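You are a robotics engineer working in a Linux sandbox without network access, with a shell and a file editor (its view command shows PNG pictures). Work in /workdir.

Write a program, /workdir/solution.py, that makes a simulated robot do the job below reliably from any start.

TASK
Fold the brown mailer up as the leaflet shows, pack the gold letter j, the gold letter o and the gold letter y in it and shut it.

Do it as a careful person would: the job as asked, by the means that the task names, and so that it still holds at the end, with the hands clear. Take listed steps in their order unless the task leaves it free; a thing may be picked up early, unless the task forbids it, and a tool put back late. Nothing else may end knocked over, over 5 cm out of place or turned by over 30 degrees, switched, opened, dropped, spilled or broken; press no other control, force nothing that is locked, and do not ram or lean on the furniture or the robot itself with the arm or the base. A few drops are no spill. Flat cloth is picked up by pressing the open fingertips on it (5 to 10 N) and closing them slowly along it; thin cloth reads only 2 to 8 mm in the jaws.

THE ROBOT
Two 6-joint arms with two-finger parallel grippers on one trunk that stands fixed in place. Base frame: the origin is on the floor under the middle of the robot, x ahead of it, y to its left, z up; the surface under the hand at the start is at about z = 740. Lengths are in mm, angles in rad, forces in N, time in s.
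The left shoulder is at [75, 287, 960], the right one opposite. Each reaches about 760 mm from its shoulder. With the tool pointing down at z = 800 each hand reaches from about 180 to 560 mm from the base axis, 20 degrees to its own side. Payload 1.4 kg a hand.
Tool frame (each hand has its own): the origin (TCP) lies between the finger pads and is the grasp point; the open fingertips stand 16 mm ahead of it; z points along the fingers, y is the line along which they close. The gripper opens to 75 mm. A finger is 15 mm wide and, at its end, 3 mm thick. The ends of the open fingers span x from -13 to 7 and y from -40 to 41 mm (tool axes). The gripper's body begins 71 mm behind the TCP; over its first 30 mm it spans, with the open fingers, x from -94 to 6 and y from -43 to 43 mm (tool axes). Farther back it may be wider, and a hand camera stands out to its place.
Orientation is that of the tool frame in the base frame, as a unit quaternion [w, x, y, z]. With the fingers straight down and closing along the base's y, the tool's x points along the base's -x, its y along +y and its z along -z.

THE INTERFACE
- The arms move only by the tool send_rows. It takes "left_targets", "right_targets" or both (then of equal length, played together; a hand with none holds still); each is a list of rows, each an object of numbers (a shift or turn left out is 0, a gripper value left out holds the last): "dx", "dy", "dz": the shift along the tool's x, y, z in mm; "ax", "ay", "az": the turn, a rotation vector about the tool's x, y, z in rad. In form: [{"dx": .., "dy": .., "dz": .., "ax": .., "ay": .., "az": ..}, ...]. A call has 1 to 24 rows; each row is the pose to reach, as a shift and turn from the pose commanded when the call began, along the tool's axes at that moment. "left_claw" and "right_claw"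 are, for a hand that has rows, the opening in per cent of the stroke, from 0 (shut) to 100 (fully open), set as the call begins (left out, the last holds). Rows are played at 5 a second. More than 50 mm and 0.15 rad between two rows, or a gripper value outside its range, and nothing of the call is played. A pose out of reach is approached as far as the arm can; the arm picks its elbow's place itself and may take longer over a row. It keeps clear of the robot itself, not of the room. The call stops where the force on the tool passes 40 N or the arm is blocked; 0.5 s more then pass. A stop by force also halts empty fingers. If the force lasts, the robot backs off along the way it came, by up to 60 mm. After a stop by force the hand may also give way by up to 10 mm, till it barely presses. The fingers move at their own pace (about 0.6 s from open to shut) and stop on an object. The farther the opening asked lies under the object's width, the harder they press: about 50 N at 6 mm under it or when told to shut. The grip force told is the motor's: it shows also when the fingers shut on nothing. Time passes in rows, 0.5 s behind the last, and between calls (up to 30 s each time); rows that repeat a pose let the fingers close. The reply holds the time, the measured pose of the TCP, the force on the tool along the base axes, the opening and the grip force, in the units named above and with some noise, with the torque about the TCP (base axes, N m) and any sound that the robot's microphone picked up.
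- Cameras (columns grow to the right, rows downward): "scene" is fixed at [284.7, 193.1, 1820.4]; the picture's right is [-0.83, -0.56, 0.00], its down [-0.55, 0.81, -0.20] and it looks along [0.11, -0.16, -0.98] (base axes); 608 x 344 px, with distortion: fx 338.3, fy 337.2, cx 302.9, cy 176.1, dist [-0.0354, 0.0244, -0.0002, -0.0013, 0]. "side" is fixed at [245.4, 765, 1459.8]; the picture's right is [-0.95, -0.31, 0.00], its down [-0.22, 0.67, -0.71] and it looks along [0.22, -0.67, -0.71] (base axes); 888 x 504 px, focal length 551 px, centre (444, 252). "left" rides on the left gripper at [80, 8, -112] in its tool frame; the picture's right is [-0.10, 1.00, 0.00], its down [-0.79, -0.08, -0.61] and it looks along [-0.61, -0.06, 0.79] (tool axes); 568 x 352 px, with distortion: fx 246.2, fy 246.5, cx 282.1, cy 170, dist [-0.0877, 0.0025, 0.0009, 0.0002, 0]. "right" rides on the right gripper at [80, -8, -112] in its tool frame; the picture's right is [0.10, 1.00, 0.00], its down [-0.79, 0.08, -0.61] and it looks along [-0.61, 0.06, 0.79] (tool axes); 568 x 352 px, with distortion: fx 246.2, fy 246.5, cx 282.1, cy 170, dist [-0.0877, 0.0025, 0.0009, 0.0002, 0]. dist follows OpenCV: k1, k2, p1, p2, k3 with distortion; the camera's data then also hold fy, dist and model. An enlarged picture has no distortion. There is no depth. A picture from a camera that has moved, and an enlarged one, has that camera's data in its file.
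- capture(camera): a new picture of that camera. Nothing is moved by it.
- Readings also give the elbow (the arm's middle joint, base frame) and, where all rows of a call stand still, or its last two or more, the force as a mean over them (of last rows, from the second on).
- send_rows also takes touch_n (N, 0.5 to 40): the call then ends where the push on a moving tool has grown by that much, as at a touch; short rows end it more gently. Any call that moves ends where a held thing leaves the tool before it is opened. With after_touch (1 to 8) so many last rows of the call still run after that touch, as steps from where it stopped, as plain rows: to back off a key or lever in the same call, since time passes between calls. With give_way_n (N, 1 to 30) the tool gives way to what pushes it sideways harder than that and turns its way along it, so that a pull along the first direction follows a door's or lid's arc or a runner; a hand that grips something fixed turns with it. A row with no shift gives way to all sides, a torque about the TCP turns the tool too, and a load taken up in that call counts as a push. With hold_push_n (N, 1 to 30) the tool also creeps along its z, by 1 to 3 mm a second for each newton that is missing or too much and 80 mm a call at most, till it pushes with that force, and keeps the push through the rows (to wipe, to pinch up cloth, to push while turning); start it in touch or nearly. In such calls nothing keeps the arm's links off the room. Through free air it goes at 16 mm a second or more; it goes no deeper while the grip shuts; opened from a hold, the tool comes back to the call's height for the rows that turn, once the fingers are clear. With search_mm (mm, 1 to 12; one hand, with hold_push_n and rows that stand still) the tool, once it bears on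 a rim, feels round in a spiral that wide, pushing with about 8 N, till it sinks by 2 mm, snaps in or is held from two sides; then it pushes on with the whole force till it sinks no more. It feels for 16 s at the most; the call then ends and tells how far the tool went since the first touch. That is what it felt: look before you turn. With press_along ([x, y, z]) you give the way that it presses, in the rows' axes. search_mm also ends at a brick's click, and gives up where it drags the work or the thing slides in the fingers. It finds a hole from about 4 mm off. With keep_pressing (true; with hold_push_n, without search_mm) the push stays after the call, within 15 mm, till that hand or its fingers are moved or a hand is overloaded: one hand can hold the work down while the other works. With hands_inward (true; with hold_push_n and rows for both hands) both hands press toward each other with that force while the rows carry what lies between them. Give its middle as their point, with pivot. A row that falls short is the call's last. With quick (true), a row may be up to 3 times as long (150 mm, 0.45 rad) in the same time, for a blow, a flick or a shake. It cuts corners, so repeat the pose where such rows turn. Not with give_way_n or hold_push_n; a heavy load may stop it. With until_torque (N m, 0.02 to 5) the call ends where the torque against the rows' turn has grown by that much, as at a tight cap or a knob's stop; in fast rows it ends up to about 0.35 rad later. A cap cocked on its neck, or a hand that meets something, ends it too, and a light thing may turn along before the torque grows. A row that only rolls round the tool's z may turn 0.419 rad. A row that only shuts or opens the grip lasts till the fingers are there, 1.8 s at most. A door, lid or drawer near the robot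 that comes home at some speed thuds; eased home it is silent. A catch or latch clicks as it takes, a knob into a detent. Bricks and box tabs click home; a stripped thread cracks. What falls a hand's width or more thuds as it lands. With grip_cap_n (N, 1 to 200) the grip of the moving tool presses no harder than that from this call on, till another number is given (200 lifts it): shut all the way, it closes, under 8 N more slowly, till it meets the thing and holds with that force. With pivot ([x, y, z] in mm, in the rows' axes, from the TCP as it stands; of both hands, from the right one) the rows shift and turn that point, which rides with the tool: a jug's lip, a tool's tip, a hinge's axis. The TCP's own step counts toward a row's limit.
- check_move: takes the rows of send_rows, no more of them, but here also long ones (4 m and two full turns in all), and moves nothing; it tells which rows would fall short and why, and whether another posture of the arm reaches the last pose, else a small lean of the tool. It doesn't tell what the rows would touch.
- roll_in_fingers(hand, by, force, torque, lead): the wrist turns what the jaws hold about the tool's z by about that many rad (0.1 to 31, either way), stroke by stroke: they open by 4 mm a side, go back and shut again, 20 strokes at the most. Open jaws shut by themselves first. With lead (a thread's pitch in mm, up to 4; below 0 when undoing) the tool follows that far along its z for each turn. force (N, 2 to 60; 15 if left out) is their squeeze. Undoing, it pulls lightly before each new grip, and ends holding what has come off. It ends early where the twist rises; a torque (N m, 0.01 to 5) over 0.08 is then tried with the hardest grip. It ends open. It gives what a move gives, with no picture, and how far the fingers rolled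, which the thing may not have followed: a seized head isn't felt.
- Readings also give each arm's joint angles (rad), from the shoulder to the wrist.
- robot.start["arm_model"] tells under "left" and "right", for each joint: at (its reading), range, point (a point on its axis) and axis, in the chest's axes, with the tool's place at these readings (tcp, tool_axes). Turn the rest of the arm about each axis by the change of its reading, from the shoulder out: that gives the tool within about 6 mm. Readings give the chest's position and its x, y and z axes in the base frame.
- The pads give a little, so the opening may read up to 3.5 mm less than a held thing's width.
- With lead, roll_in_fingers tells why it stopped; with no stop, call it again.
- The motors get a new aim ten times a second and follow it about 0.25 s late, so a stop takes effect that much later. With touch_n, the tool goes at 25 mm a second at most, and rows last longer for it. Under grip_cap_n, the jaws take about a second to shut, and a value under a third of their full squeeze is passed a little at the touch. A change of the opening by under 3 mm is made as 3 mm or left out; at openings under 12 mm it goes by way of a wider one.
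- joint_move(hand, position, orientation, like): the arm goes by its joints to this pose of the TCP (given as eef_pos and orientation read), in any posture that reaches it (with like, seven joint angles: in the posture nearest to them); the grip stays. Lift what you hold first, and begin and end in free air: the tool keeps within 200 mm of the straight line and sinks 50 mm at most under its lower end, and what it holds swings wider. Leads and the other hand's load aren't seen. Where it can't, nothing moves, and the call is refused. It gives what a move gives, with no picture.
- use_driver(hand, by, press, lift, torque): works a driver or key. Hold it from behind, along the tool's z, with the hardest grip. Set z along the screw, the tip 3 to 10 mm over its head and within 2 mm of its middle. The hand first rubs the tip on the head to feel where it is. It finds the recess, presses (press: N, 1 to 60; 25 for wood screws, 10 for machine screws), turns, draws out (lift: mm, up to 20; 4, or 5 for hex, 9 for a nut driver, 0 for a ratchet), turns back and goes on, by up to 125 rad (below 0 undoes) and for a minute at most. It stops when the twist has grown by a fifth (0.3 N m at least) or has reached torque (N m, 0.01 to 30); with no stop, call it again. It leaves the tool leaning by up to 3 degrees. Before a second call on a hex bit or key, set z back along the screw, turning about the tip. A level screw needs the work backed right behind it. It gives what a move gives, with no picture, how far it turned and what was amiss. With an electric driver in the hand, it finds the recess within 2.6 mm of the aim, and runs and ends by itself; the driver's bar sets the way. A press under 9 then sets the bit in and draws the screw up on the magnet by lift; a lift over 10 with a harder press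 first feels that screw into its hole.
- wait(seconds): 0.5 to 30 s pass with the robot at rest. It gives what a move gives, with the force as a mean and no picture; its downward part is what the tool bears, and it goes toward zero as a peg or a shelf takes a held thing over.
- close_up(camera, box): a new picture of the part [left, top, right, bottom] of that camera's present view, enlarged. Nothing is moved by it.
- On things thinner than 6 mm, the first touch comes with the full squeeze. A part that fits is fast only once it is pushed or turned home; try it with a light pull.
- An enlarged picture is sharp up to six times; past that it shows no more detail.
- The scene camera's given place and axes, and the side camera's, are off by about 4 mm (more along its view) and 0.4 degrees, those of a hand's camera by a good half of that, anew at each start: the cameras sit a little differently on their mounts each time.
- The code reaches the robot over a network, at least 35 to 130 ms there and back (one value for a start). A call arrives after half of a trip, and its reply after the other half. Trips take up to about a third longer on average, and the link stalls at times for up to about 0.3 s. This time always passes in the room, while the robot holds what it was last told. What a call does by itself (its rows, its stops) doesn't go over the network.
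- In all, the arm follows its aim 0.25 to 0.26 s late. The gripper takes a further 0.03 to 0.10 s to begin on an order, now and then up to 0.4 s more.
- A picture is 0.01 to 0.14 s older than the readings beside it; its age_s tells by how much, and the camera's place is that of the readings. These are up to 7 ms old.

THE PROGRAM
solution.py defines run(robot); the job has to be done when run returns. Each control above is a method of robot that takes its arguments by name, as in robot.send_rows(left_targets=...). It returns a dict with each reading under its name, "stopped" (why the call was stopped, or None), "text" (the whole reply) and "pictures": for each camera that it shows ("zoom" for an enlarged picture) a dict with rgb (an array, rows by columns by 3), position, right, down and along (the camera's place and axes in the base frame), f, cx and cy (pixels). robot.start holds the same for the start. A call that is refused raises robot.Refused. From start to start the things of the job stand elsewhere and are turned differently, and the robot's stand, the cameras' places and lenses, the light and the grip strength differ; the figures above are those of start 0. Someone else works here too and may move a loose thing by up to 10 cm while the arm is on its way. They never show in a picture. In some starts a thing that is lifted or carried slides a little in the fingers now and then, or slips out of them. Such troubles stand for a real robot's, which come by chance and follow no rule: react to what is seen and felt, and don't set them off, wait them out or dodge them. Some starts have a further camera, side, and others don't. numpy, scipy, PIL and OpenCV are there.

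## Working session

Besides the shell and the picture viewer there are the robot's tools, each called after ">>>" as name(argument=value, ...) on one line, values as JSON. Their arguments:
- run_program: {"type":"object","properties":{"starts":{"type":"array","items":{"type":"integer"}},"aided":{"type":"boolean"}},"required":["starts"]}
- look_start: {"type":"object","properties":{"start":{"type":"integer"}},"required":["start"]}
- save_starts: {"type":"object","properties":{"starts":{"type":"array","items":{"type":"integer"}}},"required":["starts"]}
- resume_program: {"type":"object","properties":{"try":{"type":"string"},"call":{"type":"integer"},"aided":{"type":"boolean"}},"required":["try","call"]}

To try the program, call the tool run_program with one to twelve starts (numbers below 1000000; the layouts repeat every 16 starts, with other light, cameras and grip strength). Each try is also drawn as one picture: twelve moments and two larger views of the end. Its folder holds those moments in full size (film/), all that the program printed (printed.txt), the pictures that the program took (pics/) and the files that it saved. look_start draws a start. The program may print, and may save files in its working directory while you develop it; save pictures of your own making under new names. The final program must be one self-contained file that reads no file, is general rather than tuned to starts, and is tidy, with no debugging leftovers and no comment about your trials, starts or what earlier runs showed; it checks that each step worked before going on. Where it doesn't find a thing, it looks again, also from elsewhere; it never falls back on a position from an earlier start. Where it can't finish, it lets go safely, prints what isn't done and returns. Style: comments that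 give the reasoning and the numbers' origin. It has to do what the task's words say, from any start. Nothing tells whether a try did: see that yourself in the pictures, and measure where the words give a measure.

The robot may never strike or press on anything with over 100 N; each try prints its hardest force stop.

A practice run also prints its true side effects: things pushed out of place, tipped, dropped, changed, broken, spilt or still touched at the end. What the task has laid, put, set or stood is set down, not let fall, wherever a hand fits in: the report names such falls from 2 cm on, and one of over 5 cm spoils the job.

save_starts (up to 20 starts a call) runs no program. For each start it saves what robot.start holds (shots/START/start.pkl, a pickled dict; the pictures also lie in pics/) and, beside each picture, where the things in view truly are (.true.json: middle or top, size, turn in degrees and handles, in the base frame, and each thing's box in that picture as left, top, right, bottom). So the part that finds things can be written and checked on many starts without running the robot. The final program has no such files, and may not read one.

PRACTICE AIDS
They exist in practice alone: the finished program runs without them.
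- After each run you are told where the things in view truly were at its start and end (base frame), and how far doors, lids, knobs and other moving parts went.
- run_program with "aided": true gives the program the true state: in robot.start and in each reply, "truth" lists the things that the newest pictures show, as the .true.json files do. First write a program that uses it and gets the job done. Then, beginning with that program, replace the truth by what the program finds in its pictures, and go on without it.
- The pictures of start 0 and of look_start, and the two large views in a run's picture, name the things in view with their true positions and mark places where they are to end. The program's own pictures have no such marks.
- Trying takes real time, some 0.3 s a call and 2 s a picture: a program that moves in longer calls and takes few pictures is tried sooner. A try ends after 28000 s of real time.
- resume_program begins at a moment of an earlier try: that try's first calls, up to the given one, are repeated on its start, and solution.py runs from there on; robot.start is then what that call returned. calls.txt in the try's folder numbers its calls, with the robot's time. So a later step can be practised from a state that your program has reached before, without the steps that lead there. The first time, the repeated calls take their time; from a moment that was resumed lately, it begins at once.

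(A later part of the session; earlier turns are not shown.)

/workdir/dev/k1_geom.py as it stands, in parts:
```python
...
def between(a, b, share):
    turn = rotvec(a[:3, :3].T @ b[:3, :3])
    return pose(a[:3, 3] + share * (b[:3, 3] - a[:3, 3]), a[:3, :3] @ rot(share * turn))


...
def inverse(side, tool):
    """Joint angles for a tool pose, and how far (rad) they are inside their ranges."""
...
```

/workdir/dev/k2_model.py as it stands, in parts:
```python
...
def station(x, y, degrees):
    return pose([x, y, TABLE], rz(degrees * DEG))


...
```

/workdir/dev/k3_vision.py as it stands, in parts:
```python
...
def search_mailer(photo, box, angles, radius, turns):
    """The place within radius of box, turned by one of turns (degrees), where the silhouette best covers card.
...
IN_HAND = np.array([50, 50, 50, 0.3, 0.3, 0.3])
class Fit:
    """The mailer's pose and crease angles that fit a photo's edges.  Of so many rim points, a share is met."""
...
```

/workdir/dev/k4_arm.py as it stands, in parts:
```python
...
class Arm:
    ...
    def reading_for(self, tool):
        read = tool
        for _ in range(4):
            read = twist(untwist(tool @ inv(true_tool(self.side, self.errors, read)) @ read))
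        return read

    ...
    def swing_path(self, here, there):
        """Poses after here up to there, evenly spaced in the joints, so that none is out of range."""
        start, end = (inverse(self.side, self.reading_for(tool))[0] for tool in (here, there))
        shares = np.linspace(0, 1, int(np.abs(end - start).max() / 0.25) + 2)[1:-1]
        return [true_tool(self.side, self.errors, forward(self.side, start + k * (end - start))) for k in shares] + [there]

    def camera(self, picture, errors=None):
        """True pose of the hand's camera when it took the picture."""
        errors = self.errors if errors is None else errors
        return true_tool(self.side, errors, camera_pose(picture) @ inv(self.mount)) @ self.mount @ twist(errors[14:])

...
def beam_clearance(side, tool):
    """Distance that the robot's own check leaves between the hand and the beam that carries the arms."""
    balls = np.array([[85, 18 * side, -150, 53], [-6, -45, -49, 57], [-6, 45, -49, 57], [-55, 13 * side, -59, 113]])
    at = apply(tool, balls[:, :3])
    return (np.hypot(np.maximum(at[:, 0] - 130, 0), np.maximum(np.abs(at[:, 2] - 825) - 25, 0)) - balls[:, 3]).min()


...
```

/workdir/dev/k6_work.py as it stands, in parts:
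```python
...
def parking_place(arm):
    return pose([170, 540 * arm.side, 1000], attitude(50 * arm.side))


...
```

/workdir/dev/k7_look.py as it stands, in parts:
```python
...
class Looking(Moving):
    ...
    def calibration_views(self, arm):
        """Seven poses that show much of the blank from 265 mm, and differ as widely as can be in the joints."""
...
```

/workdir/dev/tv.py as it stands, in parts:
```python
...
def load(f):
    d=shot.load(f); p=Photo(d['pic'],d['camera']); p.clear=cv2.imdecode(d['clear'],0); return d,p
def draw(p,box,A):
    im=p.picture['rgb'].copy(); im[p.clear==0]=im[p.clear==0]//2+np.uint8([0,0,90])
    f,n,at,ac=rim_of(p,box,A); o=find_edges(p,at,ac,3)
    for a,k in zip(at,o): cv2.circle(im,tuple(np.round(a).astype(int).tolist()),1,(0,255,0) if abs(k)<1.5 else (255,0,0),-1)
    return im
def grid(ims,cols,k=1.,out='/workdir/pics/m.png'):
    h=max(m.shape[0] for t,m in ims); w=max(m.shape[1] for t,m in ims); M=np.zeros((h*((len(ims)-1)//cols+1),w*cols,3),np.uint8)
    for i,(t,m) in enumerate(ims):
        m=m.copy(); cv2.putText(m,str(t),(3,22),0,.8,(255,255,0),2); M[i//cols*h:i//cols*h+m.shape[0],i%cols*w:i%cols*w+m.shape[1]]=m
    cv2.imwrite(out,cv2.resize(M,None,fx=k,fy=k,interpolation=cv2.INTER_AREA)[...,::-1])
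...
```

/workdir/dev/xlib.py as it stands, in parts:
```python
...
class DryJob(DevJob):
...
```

```bash
cd /workdir && cat runs/049_start96/log.txt | cut -c1-220 | head -120
```

```text
4 frame [ 7.9 -6.5  0.3]
4  look moved [-33.6 120.9  -3.7] err [ 0.  0. -0.] share 1.00 329
9 sighting left 0.94 127 [-11.4   1.1   0.2   0.1   0.8   0.8]
12 sighting left 0.98 150 [ 0.4  5.8 -0.5 -0.5  0.2  0.2]
15 sighting left 0.96 109 [-0.4  2.8 -1.8 -0.1  0.4  0. ]
18 sighting left 1.00 90 [ 1.   1.5 -0.8  0.2  0.   0.2]
21 sighting left 0.43 13 [-0.6  0.4 -0.3 -0.1  0.2 -0.3]
24 sighting left 1.00 128 [ 0.2 -1.3 -0.7 -0.1 -0.2 -0.1]
27 sighting left 1.00 156 [ 0.9  0.1 -0.3  0.1  0.3  0. ]
29 survey [366. 171.  -4.] 
34 sighting right 0.99 135 [-20.   10.9   9.1   1.2  -1.1   0.7]
37 sighting right 0.98 157 [-10.8   0.6   0.1  -0.4  -0.5  -0.4]
40 sighting right 0.99 118 [2.4 4.6 0.5 0.3 0.2 0.2]
43 sighting right 1.00 133 [-2.1  2.1  2.7  0.3 -0.  -0. ]
46 sighting right 0.00 0 [0. 0. 0. 0. 0. 0.]
49 sighting right 1.00 107 [ 0.7  0.5  0.8  0.1 -0.1 -0.1]
52 sighting right 1.00 119 [-0.  -0.5  0.1 -0.  -0.3 -0.3]
54 survey [366. 171.  -4.] 
54 == kept cal t=91 box[366. 171.  -4.] t0 
63 raised l [96. 99. 10.] F [ 1. -2. 16.] w 17.3 Lbe=0
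63 !! retreat Setback("a panel's end slipped from the finger") ['stand_first_ear', 'straddle'] box[366. 171.  -4.] t0 
70 survey [366. 171.  -4.] Lbe=-2/nan
81 raised l [ 96. 110.  25.] F [-2.  1. 19.] w 50.6 Lbe=52
88 over l [89. 54. 11.] F [-1.  2.  2.] w 0.0 Lbe=172
93 survey [367. 171.  -4.] Lbe=91/nan
93 == kept stand_first_ear t=184 box[366. 171.  -4.] t0 
102  look moved [ 3.1 -6.7 -0.3] err [ 0.4  0.4 -0.6] share 1.00 202
109 raised l [-13. 203.  30.] F [-2. -1. 21.] w 65.8 Li=48
119 raised l [   3. -205.   32.] F [-0.  3. 19.] w 64.3 Ri=48
128 raised l [  95. -112.   26.] F [ 0.  1. 19.] w 49.9 Rbe=53
137 raised l [ -87. -110.   27.] F [ 0.  4. 23.] w 49.2 Rfe=52
142  look moved [ 0.6  3.  -0.7] err [ 0.6 -0.  -0.2] share 1.00 263
147 raised l [-86. 109.  24.] F [-0.  0. 20.] w 51.8 Lfe=52
159 over l [-85.  52.  10.] F [0. 2. 6.] w 0.0 Lfe=172
172 over r [-85. -53.  10.] F [-1. -2.  2.] w 0.0 Rfe=172
178 over r [ 90. -52.  10.] F [-1. -1.  1.] w 0.0 Rbe=171
184 survey [368. 194.   1.] Lbe=90/89 Rbe=90/nan Rfe=91/nan Lfe=90/90
184 == kept stand_ears t=377 box[367. 194.   1.] t0 Li=17 Lfe=90 Lbe=89
194 flap up l [  0.  58. 115.] F [1. 1. 0.] w 0.0 box[367. 194.   1.] t0 Li=31 Lt=7 Lo=98
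207 flap up r [  -3. -152.  110.] F [-1. -2.  1.] w 0.0 box[367. 194.   1.] t0 Ri=44 Rt=12 Ro=43
212 survey [368. 194.   1.] Lo=47/45 Ro=19/nan
212 == kept crease_flaps t=439 box[367. 194.   1.] t0 Li=21 Lfe=90 Lo=45 Lbe=89
227 wall 0+48 lean 4 l [-85.  95.  54.] F [-1. -0.  1.] w 2.4 box[381. 188.  21.] t1 Lfe=90 F=46
236 wall 19+48 lean 12 l [-62.  95.  53.] F [-0. -0.  1.] w 2.4 box[382. 188.  21.] t1 Lfe=90 F=67
245 wall 31+46 lean 14 l [-50.  94.  50.] F [-2.  1.  2.] w 2.4 box[384. 189.  21.] t1 Lfe=90 F=76
249 front held r [-22. -68.  76.] F [-0. -1.  5.] w 65.5 box[385. 189.  20.] t0 Rfe=89 F=77
252 front up r [-17. -72.  52.] F [-2. -0.  3.] w 65.8 box[423. 214.  29.] t0 Rfe=91 F=32
257  look moved [47.2  8.9  8.8] err [-0.  -0.7 -0.1] share 0.62 190
257 !! retreat Setback('the mailer has been moved') ['build_left_wall', 'prop_walls', 'raise_wall', 'pinch'] box[423. 214.  29.] t0 Rfe=91 Lbe=90 F=32 Lo=42 Ro=14 Li=20 Ri=20
265 survey [423. 214.  29.] F=35/nan B=-0/nan Lo=41/42 Lt=3/1 Li=20/20
273  look moved [6.4 0.2 1.2] err [ 0.3 -0.6 -0.1] share 0.97 248
279 wall 34+46 lean 16 l [-46.  95.  48.] F [-1. -0.  1.] w 2.4 box[388. 194.  23.] t1 Lfe=90 F=79
282 front held r [-20. -66.  76.] F [-0. -0.  6.] w 65.8 box[388. 194.  23.] t0 Rfe=90 F=80
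285 front up r [-18. -70.  52.] F [-2. -1.  3.] w 66.0 box[424. 221.  32.] t0 Rfe=92 F=33
290  look moved [47.4  9.2  8.8] err [ 0.7 -1.6 -0.4] share 0.62 192
290 !! retreat Setback('the mailer has been moved') ['build_left_wall', 'prop_walls', 'raise_wall', 'pinch'] box[424. 221.  32.] t0 Rfe=92 Lbe=90 F=33 Lo=41 Ro=13 Li=20 Ri=20
298 survey [425. 221.  32.] F=36/nan B=-0/nan Lo=40/41 Lt=3/1 Li=20/20
306  look moved [8.1 0.5 1. ] err [-0.2 -0.5 -0.3] share 0.97 244
312 wall 36+47 lean 18 l [-43.  95.  47.] F [-2. -0.  1.] w 2.4 box[387. 194.  23.] t0 Lfe=90 F=83
315 front held r [-16. -67.  75.] F [-2. -0.  6.] w 66.0 box[387. 194.  23.] t0 Rfe=91 F=83
318 front up r [ -8. -66.  73.] F [-2. -1.  8.] w 66.0 box[387. 194.  23.] t0 Rfe=89 F=90
324 wall 0+72 lean -19 l [62. 97. 56.] F [1. 1. 2.] w 2.4 box[386. 194.  24.] t0 Lbe=91 B=69
333 wall 27+65 lean -9 l [41. 94. 47.] F [ 0. -1.  2.] w 2.4 box[387. 195.  23.] t0 Lbe=91 B=90
334 both held r [ -7. -66.  65.] F [-2. -2. 13.] w 66.0 box[387. 195.  23.] t0 Rfe=87 Rbe=90 B=90
335 both held r [ -7. -65.  65.] F [-0. -1. 15.] w 66.0 box[387. 195.  23.] t0 Rfe=87 Rbe=90 B=90
339 helper off l [ 43. 206. 157.] F [0. 0. 1.] w 30.5 box[387. 195.  23.] t0 F=86 B=90 Lid=-0
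342  look moved [-2.4  0.9 -1.4] err [-3.2  0.2 -1.1] share 0.98 169
344 up l [-22. 118.  93.] F [-1.  1. -0.] w 34.3 box[387. 195.  23.] t0 Lt=3 Li=23 Lo=85
345 roll l [-23. 105.  91.] F [0. 3. 2.] w 34.3 Lt=7 Li=29 Lo=90
346 roll l [-23. 101.  88.] F [1. 3. 2.] w 34.3 Lt=14 Li=41 Lo=90
347 roll l [-23.  97.  83.] F [0. 2. 6.] w 34.6 Lt=27 Li=45 Lo=90
348 roll l [-23.  95.  74.] F [ 2. -1.  4.] w 34.6 Lt=56 Lo=90 Li=45
349 roll l [-23.  98.  66.] F [ 1. -1.  5.] w 34.6 Lt=86 Lo=89 Li=40
350 fold l [-25.  92.  60.] F [ 1. -0.  3.] w 27.8 Lt=97 Lo=89 Li=39
351 fold l [-27.  90.  54.] F [-0. -1.  4.] w 27.8 Lt=98 Lo=89 Li=46
352 fold l [-23.  83.  45.] F [-1.  1.  2.] w 34.8 Li=44 Lt=98 Lo=89
353 fold l [-20.  81.  26.] F [-1.  1.  3.] w 37.9 Li=55 Lo=89 Lt=98
354 shut l [-18.  88.  20.] F [-1.  2.  7.] w 24.0 box[386. 195.  23.] t0 Li=77 Lo=90 Lt=88
357  * heard: click, click
357 rolled l [-20.  94.  27.] F [-5. 13. 18.] w 11.8 box[387. 195.  23.] t2 Lo=90 Li=98 Lt=82
366  look moved [ 0.3 -0.5  2. ] err [-2.9 -0.2 -0.2] share 0.99 279
366 survey [385. 194.  24.] F=90/nan B=87/nan Lo=90/90 Lt=81/82 Li=88/98
366 == kept build_left_wall t=712 box[387. 195.  24.] t0 Lt=82 Lfe=90 Lo=90 Li=98 Lbe=90
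369  look moved [-0.   0.8  0.2] err [-2.9  0.6  0.1] share 0.96 168
371 wall held l [-19.  95.  22.] F [-2.  0.  2.] w 8.6 box[388. 195.  24.] t0 
372  look moved [ 0.9 -1.3  0.4] err [-2.9 -0.4  0.4] share 0.97 185
375  look moved [4.3 4.9 0.2] err [-2.   1.  -0.1] share 0.89 162
377 up r [ -20. -117.   98.] F [2. 0. 0.] w 33.8 box[384. 174.  22.] t0 Ri=31 Rt=6 Ro=81
378 roll r [-22. -99.  96.] F [ 0. -1.  1.] w 33.8 Ri=31 Rt=6 Ro=90
379 roll r [-23. -93.  90.] F [ 1. -2.  3.] w 33.8 Rt=12 Ri=42 Ro=90
380 roll r [-23. -89.  82.] F [ 2. -1.  5.] w 34.1 Rt=15 Ri=55 Ro=90
381 roll r [-23. -92.  69.] F [ 1. -0.  3.] w 34.1 Rt=13 Ri=92 Ro=88
382 roll r [-23. -99.  59.] F [2. 0. 4.] w 34.1 Rt=12 Ri=120 Ro=86
383 fold r [-27. -92.  53.] F [1. 1. 3.] w 28.3 Rt=10 Ri=129 Ro=88
384 fold r [-30. -91.  43.] F [-0. -1.  1.] w 25.4 Ri=141 Rt=9 Ro=90
385 fold r [-27. -86.  44.] F [-1. -0.  1.] w 34.8 Ri=134 Rt=7 Ro=89
386 fold r [-23. -82.  31.] F [-2. -1.  2.] w 37.9 Ri=139 Ro=90 Rt=8
387 shut r [-20. -93.  29.] F [-4. -2.  4.] w 18.0 box[383. 174.  22.] t0 Ri=131 Ro=90 Rt=36
390 rolled r [-15. -88.  28.] F [-5. -8. 10.] w 9.8 box[387. 182.  24.] t1 Ri=118 Ro=90 Rt=62
391  * right hand out of reach, approached as far as the arm can: row 3 (row 3: the arm would meet the other arm; short by 8.0 mm and 0.017 rad)
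395 rolled r [-23. -88.   6.] F [ -6. -12.  14.] w 11.0 box[389. 184.  24.] t2 Ro=90 Ri=119 Rt=61
398  * stopped in row 3 (right hand): the held thing left the tool; the commanded pose is now the measured one
401 rolled r [-20. -88.  17.] F [-4. -7.  7.] w 9.4 box[390. 184.  24.] t2 Ro=90 Ri=118 Rt=62
406 rolled r [-20. -88.  19.] F [-5. -7.  8.] w 9.4 box[391. 184.  24.] t2 Ro=90 Ri=117 Rt=63
411 rolled r [-19. -88.  22.] F [-6. -8.  8.] w 9.6 box[392. 185.  24.] t2 Ro=90 Ri=117 Rt=63
416 rolled r [-18. -88.  23.] F [-5. -8.  9.] w 9.6 box[392. 185.  24.] t2 Ro=90 Ri=116 Rt=63
421 rolled r [-18. -88.  23.] F [ -9. -10.  10.] w 9.6 box[393. 186.  25.] t2 Ro=90 Ri=116 Rt=63
422 !! retreat Setback('the tabs did not click') ['build_right_wall', 'roll_in', 'seat_tabs'] box[394. 186.  25.] t2 Rfe=90 Lfe=90 Lo=90 Li=100 Ro=90 Ri=118 Lt=81 Rt=62 Lbe=90 Rbe=90 F=88
433  * right hand out of reach, approached as far as the arm can: row 13 (row 13: joint 4 at its end (1 is at the shoulder); short by 30.0 mm and 0.07 rad)
433 !! retreat Setback("a pose was out of the right arm's reach") ['<lambda>', 'wall_stands', 'survey', 'find_mailer'] box[ 396. -133.    9.] t93 Rfe=87 Ro=52 F=87 Rt=35 Ri=77 Rbe=88 Lfe=90 B=89 Li=98 Lo=90
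435  * right hand out of reach, approached as far as the arm can: row 1 (row 1: joint 4 at its end (1 is at the shoulder); short by 14.0 mm and 0.0 rad)
442 !! retreat Setback('the mailer does not look as it should') ['build_right_wall', 'hold_wall', 'approach', 'look'] box[ 396. -133.    9.] t93 Lfe=90 Lo=90 Li=98 Lt=81 Lbe=90 F=87 B=89 Ro=52 Rfe=87
449  * right hand out of reach, approached as far as the arm can: row 13 (row 13: joint 4 at its end (1 is at the shoulder); short by 11.0 mm and 0.017 rad)
450 !! retreat Refused('it found no way there; nothing moved') ['attempt', '<lambda>', 'wall_stands', 'survey'] box[ 396. -133.    9.] t93 Rfe=87 F=87 Ro=52 Rt=35 Ri=77 Rbe=88 Lfe=90 B=89 Li=98 Lo=90
453 STOPPED Refused('it found no way there; nothing moved')
```

```bash
cd /workdir && for s in 98 99 102 105; do echo "=== $s"; cut -c1-200 runs/049_start$s/log.txt | head -48; done; grep -h "^[0-9]* wall [0-9]" runs/049_start*/log.txt | grep -o " w [0-9.]*" | sort | uniq -c; grep -H "wall held\|rolled" runs/049_start*/log.txt | grep -o "start[0-9]*\| w [0-9.]*" | paste - - | sort | uniq -c | head -30
```

```text
=== 98
4 frame [ -4.  -10.3   0.2]
4  look moved [-64.9  56.   22.2] err [-0.  0.  0.] share 1.00 329
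7  * left hand out of reach, approached as far as the arm can: row 9 (row 9: the arm would meet the robot's body; short by 13.0 mm and 0.052 rad)
8 !! retreat Refused('it found no way there; nothing moved') ['locate', '<genexpr>', 'calibrate', 'travel'] box[335. 106.  22.] t0 
11  * left hand out of reach, approached as far as the arm can: row 5 (row 5: joint 4 at its end (1 is at the shoulder); short by 3.0 mm and 0.017 rad)
12 STOPPED Refused('it found no way there; nothing moved')
=== 99
4 frame [ 4.9 -5.2  0.1]
4  look moved [-58.1 165.8   0.1] err [0. 0. 0.] share 1.00 327
9 sighting left 0.99 141 [-3.6  7.1 -1.7 -0.   0.2  1.8]
12 sighting left 1.00 145 [-1.3  2.7 -0.1 -0.2 -0.3  0.2]
15 sighting left 0.98 125 [-1.4  1.2 -1.8  0.2 -0.2  0. ]
16  * left hand out of reach, approached as far as the arm can: row 13 (row 13: the arm would meet the robot's body; short by 4.0 mm and 0.017 rad)
17 !! retreat Refused('it found no way there; nothing moved') ['locate', '<genexpr>', 'calibrate', 'travel'] box[342. 216.   0.] t0 
19  * left hand out of reach, approached as far as the arm can: row 1 (row 1: the arm would meet the robot's body; short by 16.0 mm and 0.0 rad)
20  * left hand out of reach, approached as far as the arm can: row 2 (row 2: the arm would meet the robot's body; short by 16.0 mm and 0.07 rad)
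20 STOPPED Refused('it found no way there; nothing moved')
=== 102
4 frame [ 2.5 10.4  0.5]
4  look moved [-91.3  78.6 -12.5] err [ 0. -0.  0.] share 0.96 331
9 sighting left 0.98 159 [-11.6   0.9  -7.9   3.3  -2.9  -1. ]
12 sighting left 0.62 125 [ 0.2 -7.1 10.1 -0.3 -1.1  0. ]
15 sighting left 0.81 74 [-2.3 -1.8  4.2  0.5 -0.2  0.7]
18 sighting left 0.98 128 [ 0.2 -0.3  4.9  0.6 -0.4  0.3]
21 sighting left 0.23 7 [ 0.2 -3.   1.1 -0.   0.3 -0.1]
24 sighting left 1.00 123 [-0.8 -2.2  1.5  0.1 -0.2  0. ]
27 sighting left 0.84 125 [-1.5 -2.5  0.2 -0.1 -0.   0. ]
29 survey [309. 129. -12.] 
34 sighting left 0.92 173 [-0.1 -0.5  0.2 -0.   0.2 -0. ]
37 sighting left 0.98 112 [-1.3 -0.9  4.1 -0.3 -0.5 -0.3]
40 sighting left 0.84 90 [-2.5  2.8 -4.7  0.6  0.8  0.2]
43 sighting left 0.98 121 [ 3.3  3.3 -0.2 -0.1 -0.   0.1]
46 sighting left 0.87 130 [-0.1  0.8 -0.2 -0.1 -0.3  0.3]
49 sighting left 1.00 95 [-0.3 -0.1 -0.9  0.4 -0.1 -0.1]
52 sighting left 0.81 129 [-1.5  1.5 -1.9  0.2  0.9  0.1]
54 survey [309. 129. -12.] 
59 sighting left 0.90 173 [ 0.1 -0.3  0.7  0.1  0.   0.1]
62 sighting left 0.67 134 [-0.2  0.   3.9 -0.3 -0.2 -0.4]
65 sighting left 0.86 83 [-3.7  3.1 -4.1  0.5  0.5  0.1]
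68 sighting left 0.98 123 [ 2.5  3.   1.1 -0.  -0.2 -0.1]
71 sighting left 0.86 129 [ 3.5  0.  -1.2 -0.1 -0.2  0.2]
74 sighting left 1.00 105 [-0.1 -1.1  0.1  0.  -0.  -0.2]
77 sighting left 0.78 130 [-2.6  1.6 -0.6 -0.   1.1  0.2]
79 survey [309. 129. -12.] 
79 !! retreat Unfinished("the left hand's camera does not make out the blank") ['locate'] box[309. 129. -12.] t0 
79 STOPPED Unfinished("the left hand's camera does not make out the blank")
=== 105
4 frame [ 0.5 -0.3 -0. ]
4  look moved [-117.6    1.6  -16. ] err [0. 0. 0.] share 0.92 326
9 sighting left 1.00 145 [-26.6  -6.1  -6.8   1.2  -0.3  -5.1]
12 sighting left 0.73 142 [ 6.5  8.9  3.8  0.3  0.8 -0.3]
15 sighting left 0.94 141 [ 7.3  7.8  6.1  0.   0.5 -0. ]
18 sighting left 0.76 97 [-0.3 -2.1  0.3 -0.  -0.1  0.2]
21 sighting left 0.75 135 [ 1.   1.6 -0.7  0.2 -0.1  0.5]
24 sighting left 1.00 124 [-0.3 -0.4  0.6  0.2 -0.  -0. ]
27 sighting left 1.00 119 [ 1.3 -2.3  0.  -0.1  0.1  0.1]
29 survey [282.  51. -16.] 
34 sighting left 0.93 141 [-0.3 -0.2  0.7  0.1 -0.   0.1]
37 sighting left 0.75 138 [ 1.6  2.5 -0.  -0.3  0.2 -0.1]
40 sighting left 0.97 146 [ 5.1  4.3  3.1 -0.  -0.3  0.2]
43 sighting left 0.81 94 [-0.7 -2.  -1.3 -0.2  0.1 -0.2]
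46 sighting left 0.75 134 [ 1.8  0.4 -0.5 -0.1 -0.   0.3]
49 sighting left 1.00 124 [-0.7 -0.8  0.  -0.   0.  -0.2]
52 sighting left 1.00 118 [-0.3 -0.9 -0.4 -0.1  0.2  0.1]
54 survey [282.  51. -16.] 
59 sighting left 0.94 147 [-0.1 -0.3 -0.1 -0.   0.  -0. ]
62 sighting left 0.74 139 [ 1.7  1.6  0.9 -0.4  0.1 -0. ]
65 sighting left 0.99 142 [ 5.3  4.2  3.3 -0.  -0.3  0.3]
68 sighting left 0.81 95 [ 0.1 -1.6 -0.7 -0.3 -0.1 -0.1]
71 sighting left 0.76 134 [ 0.9 -0.4 -0.5 -0.1  0.   0.2]
74 sighting left 1.00 123 [-0.6 -0.4  0.2  0.   0.1 -0.1]
77 sighting left 1.00 119 [-0.1 -1.3 -0.1 -0.1  0.1  0.1]
79 survey [282.  51. -16.] 
79 !! retreat Unfinished("the left hand's camera does not make out the blank") ['locate'] box[282.  52. -16.] t0 
79 STOPPED Unfinished("the left hand's camera does not make out the blank")
     20  w 2.3
     23  w 2.4
      5  w 2.5
      2  w 2.8
      1  w 3.1
      1 start100	 w 10.1
      1 start100	 w 8.7
      6 start100	 w 9.2
      1 start100	 w 9.4
      1 start100	 w 9.9
      1 start103	 w 10.4
      1 start103	 w 10.8
      1 start103	 w 8.7
      1 start103	 w 9.5
      6 start103	 w 9.7
      1 start104	 w 10.1
      1 start104	 w 8.6
      7 start104	 w 9.2
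      1 start104	 w 9.9
      1 start106	 w 10.0
      3 start106	 w 10.1
      1 start106	 w 9.7
      2 start106	 w 9.8
      1 start107	 w 10.7
     11 start107	 w 3.1
     14 start107	 w 3.2
      3 start107	 w 3.3
      4 start107	 w 8.7
      1 start96	 w 11.0
      1 start96	 w 11.8
      1 start96	 w 8.6
      2 start96	 w 9.4
      3 start96	 w 9.6
      1 start96	 w 9.8
```

```bash
cd /workdir/dev && cat tv.py shot.py; ls ../runs/049_start105/ | head -30
```

```text
from xlib import *; import glob, shot
def load(f):
    d=shot.load(f); p=Photo(d['pic'],d['camera']); p.clear=cv2.imdecode(d['clear'],0); return d,p
def draw(p,box,A):
    im=p.picture['rgb'].copy(); im[p.clear==0]=im[p.clear==0]//2+np.uint8([0,0,90])
    f,n,at,ac=rim_of(p,box,A); o=find_edges(p,at,ac,3)
    for a,k in zip(at,o): cv2.circle(im,tuple(np.round(a).astype(int).tolist()),1,(0,255,0) if abs(k)<1.5 else (255,0,0),-1)
    return im
def grid(ims,cols,k=1.,out='/workdir/pics/m.png'):
    h=max(m.shape[0] for t,m in ims); w=max(m.shape[1] for t,m in ims); M=np.zeros((h*((len(ims)-1)//cols+1),w*cols,3),np.uint8)
    for i,(t,m) in enumerate(ims):
        m=m.copy(); cv2.putText(m,str(t),(3,22),0,.8,(255,255,0),2); M[i//cols*h:i//cols*h+m.shape[0],i%cols*w:i%cols*w+m.shape[1]]=m
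    cv2.imwrite(out,cv2.resize(M,None,fx=k,fy=k,interpolation=cv2.INTER_AREA)[...,::-1])
def shots(run,a=0,b=9999): return [f for f in sorted(glob.glob('/workdir/runs/%s/shot*.pkl'%run),key=lambda f:int(f.split('shot')[-1][:-4])) if a<=int(f.split('shot')[-1][:-4])<=b]
if __name__=='__main__':
    L=[load(f) for f in shots(sys.argv[1],int(sys.argv[2]),int(sys.argv[3]))]
    grid([(d['call'],p.picture['rgb']) for d,p in L],int(sys.argv[4]),float(sys.argv[5]))
import pickle,sys,cv2,numpy as np,glob
def load(f):
    d=pickle.load(open(f,'rb')); d['pic']['rgb']=cv2.imdecode(d['pic']['rgb'],1); return d
def sheet(ims,out,cols=4,cell=400):
    rows=(len(ims)+cols-1)//cols; M=np.zeros((rows*cell,cols*cell,3),np.uint8)
    for i,(t,m) in enumerate(ims):
        k=cell/max(m.shape[:2]); m=cv2.resize(np.ascontiguousarray(m),None,fx=k,fy=k,interpolation=cv2.INTER_AREA)[:cell,:cell].copy(); cv2.putText(m,str(t),(3,14),0,.5,(255,255,0),1)
        M[i//cols*cell:i//cols*cell+m.shape[0],i%cols*cell:i%cols*cell+m.shape[1]]=m
    cv2.imwrite(out,M[...,::-1])
if __name__=='__main__':
    fs=sorted(glob.glob('/workdir/runs/%s/shot*.pkl'%sys.argv[1])); a,b=int(sys.argv[2]),int(sys.argv[3])
    fs=[f for f in fs if a<=int(f[-7:-4])<=b]
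    sheet([(f[-7:-4],load(f)['pic']['rgb']) for f in fs],'/workdir/pics/m.png',int(sys.argv[4]),int(sys.argv[5])); print(len(fs),load(fs[0])['pic']['rgb'].shape)
calls.txt
film
film.png
log.txt
pics
printed.txt
shot003.pkl
shot004.pkl
shot006.pkl
shot009.pkl
shot012.pkl
shot015.pkl
shot018.pkl
shot021.pkl
shot024.pkl
shot027.pkl
shot029.pkl
shot031.pkl
shot034.pkl
shot037.pkl
shot040.pkl
shot043.pkl
shot046.pkl
shot049.pkl
shot052.pkl
shot054.pkl
shot056.pkl
shot059.pkl
shot062.pkl
shot065.pkl
```

```bash
cd /workdir/dev && cat > cv.py <<'E'
from tv import *
ims=[]
for run,calls in (('049_start105',(12,18,21)),('049_start102',(12,15,27))):
    for c in calls:
        d,p=load('/workdir/runs/%s/shot%03d.pkl'%(run,c))
        fit=max((Fit(p,g,{},IN_HAND,reaches=(25,15,8,4,3)) for g in (d['box'],search_mailer(p,d['box'],{},60,range(-12,13,3)))),key=lambda f:f.share)
        ims.append(('%s %d %.2f'%(run[-3:],c,fit.share),draw(p,fit.box,{})))
grid(ims,3,0.9)
E
python3 cv.py
```

```text
(no output)
```

View /workdir/pics/m.png

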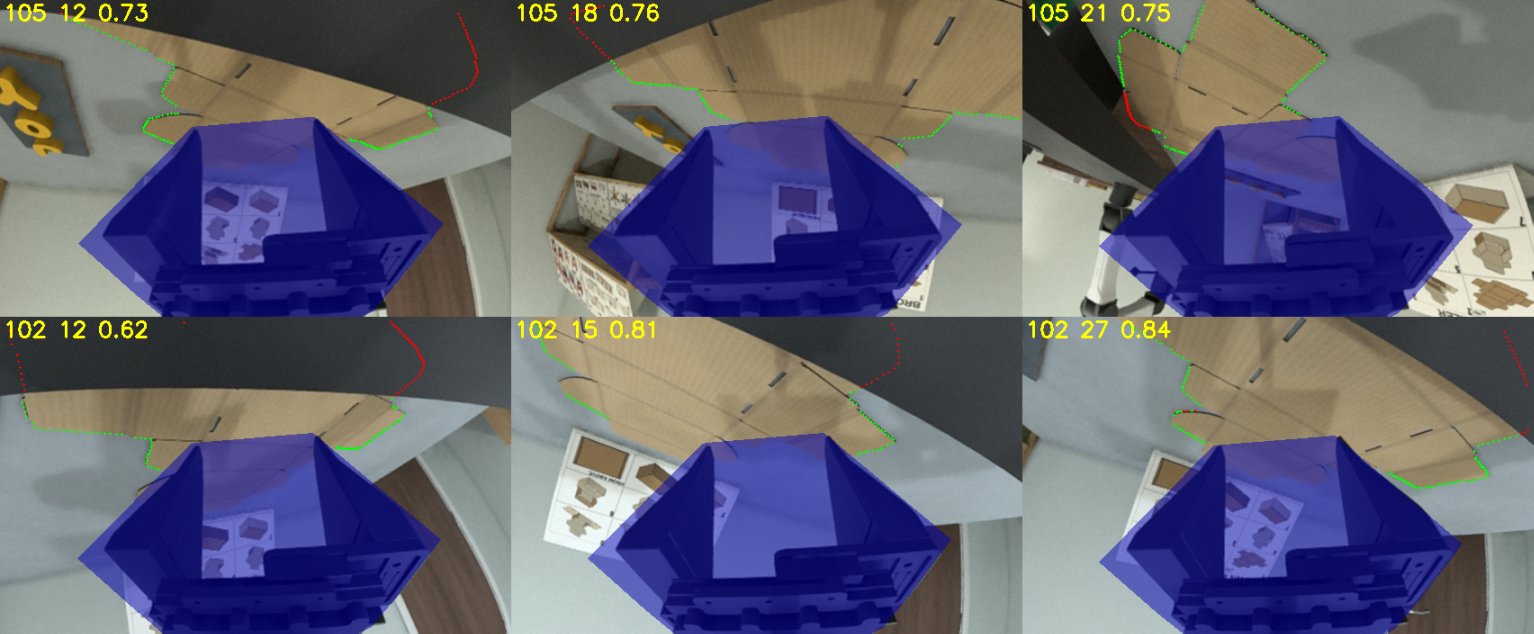

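```bash
cd /workdir/dev && head -c 1500 ../runs/049_start98/calls.txt; cat > cv2_.py <<'E'
from tv import *
for run,calls in (('049_start105',(9,12,15,18,21,24,27)),('049_start102',(9,12,15,18,21,24,27)),('049_start99',(9,12,15))):
    for c in calls:
        d,p=load('/workdir/runs/%s/shot%03d.pkl'%(run,c)); print(run,c,p.camera[:3,3].round())
class R:
    def __init__(s,st): s.start=st
for s,box in ((2,station(335,106,22)),(3,station(342,216,0))):
    st=pickle.load(open(f'/workdir/shots/{s}/start.pkl','rb'))
    W=DryJob(type('F',(),dict(start=st,dry=True))()); W.box=box
    a=W.left; a.command=a.read=a.reading_for(parking_place(a))
    last=parking_place(a)
    for t in W.calibration_views(a):
        P=[last]+a.swing_path(last,t); Q=[between(x,y,k) for x,y in zip(P,P[1:]) for k in np.linspace(0,1,5)]
        print(s,t[:3,3].round(),'eye',(t@a.mount)[:3,3].round(),'beam %.0f'%beam_clearance(1,a.reading_for(t)),'path %.0f'%min(beam_clearance(1,a.reading_for(q)) for q in Q),inverse(1,t)[0].round(2)); last=t
E
python3 cv2_.py
```

```text
1 1.0 s joint_move
2 2.9 s joint_move
3 3.0 s capture
4 3.3 s close_up
5 4.4 s wait
6 4.5 s capture
7 7.7 s send_rows
8 9.6 s send_rows
9 10.9 s send_rows
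10 12.5 s send_rows
11 13.4 s joint_move
049_start105 9 [157. 345. 904.]
049_start105 12 [130. -96. 912.]
049_start105 15 [ 364.  236. 1006.]
049_start105 18 [140. 101. 902.]
049_start105 21 [352. 426. 903.]
049_start105 24 [274. 240. 979.]
049_start105 27 [ 244.   -0. 1005.]
049_start102 9 [172. 426. 905.]
049_start102 12 [129. -46. 905.]
049_start102 15 [130. 188. 902.]
049_start102 18 [350. 292. 995.]
049_start102 21 [236. 248. 904.]
049_start102 24 [201. 125. 957.]
049_start102 27 [142.  24. 902.]
049_start99 9 [134. 432. 903.]
049_start99 12 [174.  40. 904.]
049_start99 15 [ 368.  332. 1005.]
2 [228. 315. 851.] eye [102. 327. 904.] beam 31 path 31 [ 0.4 -0.6  2.8  0.5  0.4  0.2]
2 [296.  -8. 847.] eye [187. -67. 904.] beam 43 path 31 [-1.   0.7  1.4  1.2 -0.5 -1.5]
2 [294. 184. 877.] eye [ 285.  232. 1005.] beam 94 path 43 [-0.6  0.4  1.9  1.1 -0.1  0.6]
2 [288. 138. 851.] eye [166. 106. 904.] beam 33 path 33 [-0.7 -0.1  2.6  0.3 -0.4 -1.1]
2 [420. 108. 874.] eye [369. 144. 996.] beam 251 path 33 [-0.3  0.9  1.   1.4  0.3 -0.3]
2 [286. 291. 851.] eye [265. 415. 904.] beam 81 path 81 [0.2 0.1 2.2 0.9 0.6 1.4]
2 [287. 184. 847.] eye [194. 266. 904.] beam 50 path 50 [-0.6 -0.2  2.7  0.1 -0.1  0.3]
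3 [260. 420. 851.] eye [134. 432. 904.] beam 30 path 30 [ 0.8 -0.1  2.5  0.5  0.5  0.6]
3 [284.  98. 847.] eye [175.  40. 904.] beam 38 path 30 [-0.9  0.4  1.9  0.9 -0.6 -1.3]
3 [410. 311. 877.] eye [ 368.  335. 1005.] beam 238 path 38 [-0.   0.8  1.3  1.4 -0.1  0.3]
3 [253. 239. 847.] eye [134. 275. 904.] beam 35 path 35 [-0.6 -0.4  2.8  0.3 -0.3 -0.1]
3 [335. 409. 851.] eye [313. 534. 904.] beam 124 path 35 [0.5 0.5 1.8 1.2 0.5 1.7]
3 [326. 193. 875.] eye [244. 222. 981.] beam 147 path 124 [-0.2  0.2  2.   0.8  0.2 -0.3]
3 [280. 389. 847.] eye [231. 504. 904.] beam 45 path 45 [ 0.6 -0.1  2.5  0.6  0.6  1.9]
```

```bash
cd /workdir && grep -H "flap up\|survey.*Lo=.* Ro=" runs/049_start*/log.txt | grep -v "F=\|Lt=.*/" | sed 's/runs.049_start//; s/.log.txt//; s/ F \[[^]]*\] w [0-9.]*//; s/box\[[^]]*\] t[0-9]*//' | cut -c1-120; grep -H "retreat" runs/049_start*/log.txt | sed 's/runs.049_start//; s/.log.txt//; s/box\[.*//' | cut -c1-150 | awk -F: '{c[$1]++; if (c[$1]<=3) print}'
```

```text
100:175 flap up l [  3.  61. 116.]  Li=30 Lt=6 Lo=98
100:188 flap up r [   1. -152.  113.]  Ri=42 Rt=11 Ro=44
100:193 survey [382. 231.  -1.] Lo=49/45 Ro=19/nan
101:175 flap up l [  2.  60. 114.]  Li=31 Lt=6 Lo=97
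101:188 flap up r [  -1. -151.  113.]  Ri=38 Rt=10 Ro=47
101:193 survey [364. 201.  -0.] Lo=45/45 Ro=23/nan
103:225 flap up l [  2.  57. 115.]  Li=30 Lt=6 Lo=99
103:238 flap up r [  -1. -152.  113.]  Ri=42 Rt=11 Ro=44
103:243 survey [352. 198.  -1.] Lo=45/45 Ro=18/nan
104:178 flap up l [  2.  58. 116.]  Li=31 Lt=7 Lo=98
104:191 flap up r [  -0. -152.  113.]  Ri=43 Rt=11 Ro=43
104:196 survey [388. 272.  -2.] Lo=47/44 Ro=22/nan
104:455 !! retreat Setback("a pose was out of the right arm's reach") ['<lambda>', 'wall_stands', 'survey', 'find_mailer
104:486 !! retreat Setback("a pose was out of the right arm's reach") ['<lambda>', 'wall_stands', 'survey', 'find_mailer
104:501 !! retreat Setback("a pose was out of the right arm's reach") ['<lambda>', 'wall_stands', 'survey', 'find_mailer
106:176 flap up l [  2.  58. 115.]  Li=31 Lt=7 Lo=98
106:189 flap up r [  -3. -153.  109.]  Ri=46 Rt=12 Ro=41
106:194 survey [362. 197.   1.] Lo=47/45 Ro=19/nan
107:245 flap up l [  2.  58. 115.]  Li=33 Lt=7 Lo=96
107:258 flap up r [  -1. -151.  113.]  Ri=41 Rt=11 Ro=45
107:263 survey [351. 198.   1.] Lo=42/44 Ro=23/nan
96:194 flap up l [  0.  58. 115.]  Li=31 Lt=7 Lo=98
96:207 flap up r [  -3. -152.  110.]  Ri=44 Rt=12 Ro=43
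96:212 survey [368. 194.   1.] Lo=47/45 Ro=19/nan
97:176 flap up l [  2.  59. 116.]  Li=32 Lt=7 Lo=97
97:189 flap up r [  -1. -153.  114.]  Ri=42 Rt=11 Ro=43
97:194 survey [414. 272.   1.] Lo=45/45 Ro=23/nan
100:229 !! retreat Setback('the mailer has been moved') ['build_left_wall', 'prop_walls', 'raise_wall', 'pinch'] 
100:307 !! retreat Setback("a pose was out of the right arm's reach") ['build_left_wall', 'go', 'move', 'play'] 
100:369 !! retreat Setback('the tabs did not click') ['build_right_wall', 'roll_in', 'seat_tabs'] 
101:265 !! retreat Setback('the mailer does not look as it should') ['build_left_wall', 'roll_in', 'roll_flap', 'approach'] 
101:276 !! retreat Refused('it found no way there; nothing moved') ['attempt', '<lambda>', 'wall_stands', 'survey'] 
102:79 !! retreat Unfinished("the left hand's camera does not make out the blank") ['locate'] 
103:395 !! retreat Setback('the tabs did not click') ['build_right_wall', 'roll_in', 'seat_tabs'] 
103:405 !! retreat Setback("a pose was out of the right arm's reach") ['<lambda>', 'wall_stands', 'survey', 'find_mailer'] 
103:414 !! retreat Setback('the mailer does not look as it should') ['build_right_wall', 'hold_wall', 'approach', 'look'] 
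104:241 !! retreat Setback('the mailer has been moved') ['build_left_wall', 'prop_walls', 'raise_wall', 'pinch'] 
104:274 !! retreat Setback('the mailer has been moved') ['build_left_wall', 'prop_walls', 'raise_wall', 'pinch'] 
104:307 !! retreat Setback('the mailer has been moved') ['build_left_wall', 'prop_walls', 'raise_wall', 'pinch'] 
105:79 !! retreat Unfinished("the left hand's camera does not make out the blank") ['locate'] 
106:304 !! retreat Setback('the tabs did not click') ['build_left_wall', 'roll_in', 'seat_tabs'] 
106:329 !! retreat Setback('the mailer has been moved') ['build_left_wall', 'prop_walls', 'raise_wall', 'pinch'] 
106:362 !! retreat Setback('the mailer has been moved') ['build_left_wall', 'prop_walls', 'raise_wall', 'pinch'] 
107:132 !! retreat Setback("a panel's end slipped from the finger") ['stand_ears', 'straddle'] 
107:162 !! retreat Setback("a panel's end slipped from the finger") ['stand_ears', 'straddle'] 
107:308 !! retreat Setback('the mailer has been moved') ['build_left_wall', 'prop_walls', 'raise_wall', 'pinch'] 
96:63 !! retreat Setback("a panel's end slipped from the finger") ['stand_first_ear', 'straddle'] 
96:257 !! retreat Setback('the mailer has been moved') ['build_left_wall', 'prop_walls', 'raise_wall', 'pinch'] 
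96:290 !! retreat Setback('the mailer has been moved') ['build_left_wall', 'prop_walls', 'raise_wall', 'pinch'] 
97:264 !! retreat Setback('the mailer does not look as it should') ['build_left_wall', 'roll_in', 'roll_flap', 'approach'] 
97:310 !! retreat Setback('the mailer does not look as it should') ['build_left_wall', 'roll_in', 'roll_flap', 'approach'] 
97:321 !! retreat Setback("a pose was out of the right arm's reach") ['<lambda>', 'wall_stands', 'survey', 'find_mailer'] 
98:8 !! retreat Refused('it found no way there; nothing moved') ['locate', '<genexpr>', 'calibrate', 'travel'] 
99:17 !! retreat Refused('it found no way there; nothing moved') ['locate', '<genexpr>', 'calibrate', 'travel'] 
```

```bash
cd /workdir && for s in 97 101 106; do echo "== $s"; sed -n '/kept crease_flaps/,$p' runs/049_start$s/log.txt | head -24 | cut -c1-170; done; echo; grep -h -B2 "end slipped" runs/049_start107/log.txt | cut -c1-150;  grep -h "raised" runs/049_start*/log.txt | grep -o "w [0-9.]* .*" | sort -k2 -n | head -12
```

```text
== 97
194 == kept crease_flaps t=402 box[413. 272.   1.] t0 Li=20 Lfe=90 Lo=45 Lbe=89
203  look moved [ 3.7  2.6 -0.2] err [ 0.5 -1.4 -0.2] share 0.94 211
209 wall 0+51 lean 7 l [-81.  96.  56.] F [0. 1. 1.] w 2.3 box[384. 196.  21.] t2 Lfe=90 F=48
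218 wall 21+50 lean 16 l [-56.  96.  53.] F [-0.  0.  1.] w 2.3 box[385. 196.  21.] t2 Lfe=90 F=69
227 wall 34+46 lean 16 l [-46.  96.  50.] F [-1.  0.  2.] w 2.3 box[385. 195.  21.] t2 Lfe=90 F=78
231 front held r [-18. -67.  79.] F [-2. -0.  5.] w 66.2 box[385. 195.  21.] t1 Rfe=87 F=79
234 front up r [-19. -63.  76.] F [-1.  0.  8.] w 66.5 box[395. 201.  24.] t0 Rfe=98 F=66
237  look moved [11.8  0.6  2.5] err [-0.7 -2.4 -0.1] share 0.96 125
241 wall 0+72 lean -19 l [61. 97. 56.] F [1. 1. 1.] w 2.3 box[397. 202.  25.] t1 Lbe=90 B=69
249  look moved [4.7 0.5 0.6] err [ 0.3 -0.3  0.4] share 0.68 180
253 wall 27+65 lean -9 l [42. 94. 49.] F [ 1. -0.  4.] w 2.3 box[403. 203.  24.] t0 Lbe=90 B=91
254 both held r [-38. -58.  63.] F [-4. -0. 13.] w 66.9 box[403. 203.  24.] t0 Rfe=111 F=62 Rbe=84 B=91
255 both held r [-55. -57.  53.] F [ 3.  1. 13.] w 66.9 box[404. 203.  24.] t0 Rfe=115 F=47 Rbe=84 B=91
259 helper off l [ 42. 207. 162.] F [-2. -0.  1.] w 30.4 box[414. 201.  20.] t0 F=44 Lfe=90 B=38
264 !! retreat Setback('the mailer does not look as it should') ['build_left_wall', 'roll_in', 'roll_flap', 'approach'] box[415. 200.  19.] t0 Rfe=134 F=44 Ro=12 Li=20 Lf
272  look moved [13.8 -6.7 -4.3] err [ 0.5 -0.7  0.2] share 0.96 399
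272 survey [415. 201.  20.] F=38/nan B=38/nan Lo=44/42 Lt=1/1 Li=17/20
280  look moved [ 9.9 -1.8  0.8] err [ 0.4 -0.  -0.2] share 0.93 222
286 wall 38+48 lean 21 l [-40.  95.  51.] F [-2.  1.  3.] w 2.3 box[390. 192.  23.] t4 Lfe=90 F=82 Lid=-0
289 front held r [ -7. -65.  86.] F [1. 0. 7.] w 65.8 box[390. 192.  22.] t4 Rfe=90 F=82
292 front up r [-12. -64.  79.] F [-3. -0.  9.] w 66.0 box[400. 193.  28.] t0 Rfe=97 F=60
295  look moved [10.7 -2.8  5. ] err [ 0.1 -0.7 -0.2] share 0.98 162
299 wall 38+54 lean 1 l [42. 93. 48.] F [-1.  1.  5.] w 2.3 box[403. 194.  27.] t0 Lbe=91 B=92
300 both held r [-15. -54.  69.] F [-4.  1. 13.] w 66.0 box[403. 194.  27.] t0 Rfe=102 Rbe=84 F=70 B=92
== 101
193 == kept crease_flaps t=404 box[364. 200.   0.] t0 Li=21 Lfe=90 Lo=45 Lbe=89
202  look moved [-2.1 -3.1 -1.4] err [ 0.1 -0.1  0.4] share 0.96 202
208 wall 0+51 lean 7 l [-82.  95.  56.] F [-3.  1.  2.] w 2.4 box[389. 189.  20.] t4 Lfe=90 F=34
214  look moved [ 7.5 -0.1 -0.4] err [0.5 0.7 0. ] share 1.00 313
218 wall 21+50 lean 16 l [-56.  95.  52.] F [-1.  1.  2.] w 2.4 box[387. 189.  20.] t1 Lfe=91 F=58
227 wall 34+49 lean 21 l [-43.  95.  48.] F [-2.  0.  0.] w 2.4 box[387. 188.  20.] t2 Lfe=90 F=70
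231 front held r [-14. -65.  81.] F [-2. -0.  6.] w 66.2 box[388. 189.  19.] t1 Rfe=90 F=71
234 front up r [ -9. -63.  79.] F [-2. -0.  8.] w 66.2 box[388. 189.  19.] t0 Rfe=95 F=74
239  look moved [-14.3  -0.4  -0.5] err [-15.8   0.    0.4] share 0.65 141
243 wall 0+66 lean -14 l [69. 99. 55.] F [1. 1. 0.] w 2.4 box[383. 190.  21.] t8 Lbe=90 B=55
251  look moved [-0.8 -1.1  0.9] err [-14.8  -1.5   0.3] share 0.65 136
254 wall 23+69 lean -13 l [41. 99. 44.] F [1. 1. 1.] w 2.4 box[382. 189.  22.] t6 Lbe=89 B=82
255 both held r [-18. -62.  69.] F [-3.  1. 12.] w 66.7 box[381. 189.  22.] t5 Rfe=99 Rbe=89 F=61 B=84
256 both held r [-45. -59.  58.] F [-0.  2. 12.] w 66.7 box[383. 189.  22.] t6 Rfe=104 F=42 Rbe=89 B=83
260 helper off l [ 43. 206. 160.] F [-0. -1.  0.] w 30.5 box[395. 180.  28.] t9 F=18 Lfe=88 Lbe=83
265 !! retreat Setback('the mailer does not look as it should') ['build_left_wall', 'roll_in', 'roll_flap', 'approach'] box[395. 179.  28.] t9 Rfe=136 F=18 Li=20 Ro=8 Lfe
275  * right hand out of reach, approached as far as the arm can: row 5 (row 5: joint 4 at its end (1 is at the shoulder); short by 11.0 mm and 0.017 rad)
276 !! retreat Refused('it found no way there; nothing moved') ['attempt', '<lambda>', 'wall_stands', 'survey'] box[ 316. -436.  112.] t78 Rfe=59 F=20 Ro=-19 Rbe=89 Ri=19
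277  * heard: thud
279 STOPPED Refused('it found no way there; nothing moved')
== 106
194 == kept crease_flaps t=398 box[363. 198.   1.] t0 Li=20 Lfe=90 Lo=45 Lbe=89
203  look moved [-1.2 -3.2 -1.2] err [-1.5 -1.   0.3] share 0.97 237
209 wall 0+51 lean 7 l [-80.  96.  55.] F [-2. -0.  1.] w 2.4 box[382. 188.  21.] t0 Lfe=91 F=50
218 wall 21+50 lean 16 l [-56.  96.  52.] F [-1.  0.  1.] w 2.4 box[382. 189.  21.] t1 Lfe=91 F=71
227 wall 34+46 lean 16 l [-46.  96.  49.] F [-1.  1.  0.] w 2.4 box[382. 189.  21.] t1 Lfe=91 F=79
231 front held r [-16. -67.  81.] F [-5. -1.  8.] w 65.7 box[382. 189.  20.] t0 Rfe=90 F=79
234 front up r [ -6. -64.  78.] F [-2. -1.  8.] w 65.6 box[382. 189.  20.] t0 Rfe=93 F=88
240 wall 0+72 lean -19 l [59. 98. 53.] F [1. 1. 0.] w 2.4 box[381. 190.  21.] t0 Lbe=90 B=71
246  look moved [-2.8 -0.5  0.1] err [-3.6 -1.7  0. ] share 0.99 177
249 wall 27+65 lean -9 l [40. 96. 45.] F [1. 1. 0.] w 2.4 box[381. 188.  20.] t0 Lbe=90 B=91
250 both held r [ -2. -63.  70.] F [-0. -2. 15.] w 65.7 box[381. 188.  20.] t0 Rfe=90 Rbe=90 B=91
251 both held r [ -2. -64.  69.] F [-3. -1. 15.] w 65.7 box[381. 188.  20.] t0 Rfe=90 Rbe=90 B=91
255 helper off l [ 42. 209. 160.] F [-2. -1.  0.] w 30.4 box[381. 188.  20.] t0 B=91 F=90 Lid=-1
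258  look moved [ 0.4  3.6 -0.3] err [-2.   2.5  0.7] share 1.00 189
260 up l [-20. 118.  94.] F [1. 1. 1.] w 34.4 box[381. 188.  20.] t0 Li=21 Lt=2 Lo=85
261 roll l [-21. 105.  92.] F [1. 1. 1.] w 34.3 Lt=6 Li=27 Lo=90
262 roll l [-21. 100.  89.] F [1. 2. 4.] w 34.4 Lt=11 Li=37 Lo=90
263 roll l [-21.  96.  84.] F [2. 2. 6.] w 34.5 Lt=18 Li=48 Lo=90
264 roll l [-21.  94.  77.] F [1. 1. 6.] w 34.6 Lt=24 Li=65 Lo=90
265 roll l [-21.  96.  69.] F [1. 1. 6.] w 34.6 Lt=25 Li=93 Lo=90
266 fold l [-22.  91.  64.] F [-0. -0.  3.] w 27.7 Lt=24 Li=107 Lo=89
267 fold l [-24.  90.  55.] F [ 1. -0.  3.] w 27.7 Lt=21 Li=122 Lo=88
268 fold l [-23.  82.  45.] F [-0.  1.  1.] w 34.8 Li=123 Lt=20 Lo=88
269 fold l [-20.  79.  27.] F [-1.  1.  2.] w 38.0 Li=131 Lo=90 Lt=20

127  look moved [-5.8  4.9 -0.1] err [ 0.  -0.2  0.4] share 1.00 263
132 raised l [-80.  98.   3.] F [-0.  0. 10.] w 5.4 Lfe=4
132 !! retreat Setback("a panel's end slipped from the finger") ['stand_ears', 'straddle'] box[353. 208.   1.] t0 Lfe=4 Li=19 Lbe=89 Rfe=21 Rbe=22
--
157  look moved [-5.1  2.2 -0.2] err [-0.2 -0.5 -0.3] share 0.99 253
162 raised l [-84. 102.   8.] F [ 2. -0. 10.] w 20.3 Lfe=8
162 !! retreat Setback("a panel's end slipped from the finger") ['stand_ears', 'straddle'] box[350. 210.   2.] t0 Lfe=8 Li=19 Lbe=89 Rfe=31 Rbe=32
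w 5.4 Lfe=4
w 17.3 Lbe=0
w 20.3 Lfe=8
w 47.1 Rfe=53
w 47.1 Rfe=77
w 47.2 Rbe=72
w 47.7 Rbe=78
w 48.3 Rbe=52
w 48.3 Rfe=70
w 49.0 Rfe=52
w 49.2 Rbe=53
w 49.2 Rfe=52
```

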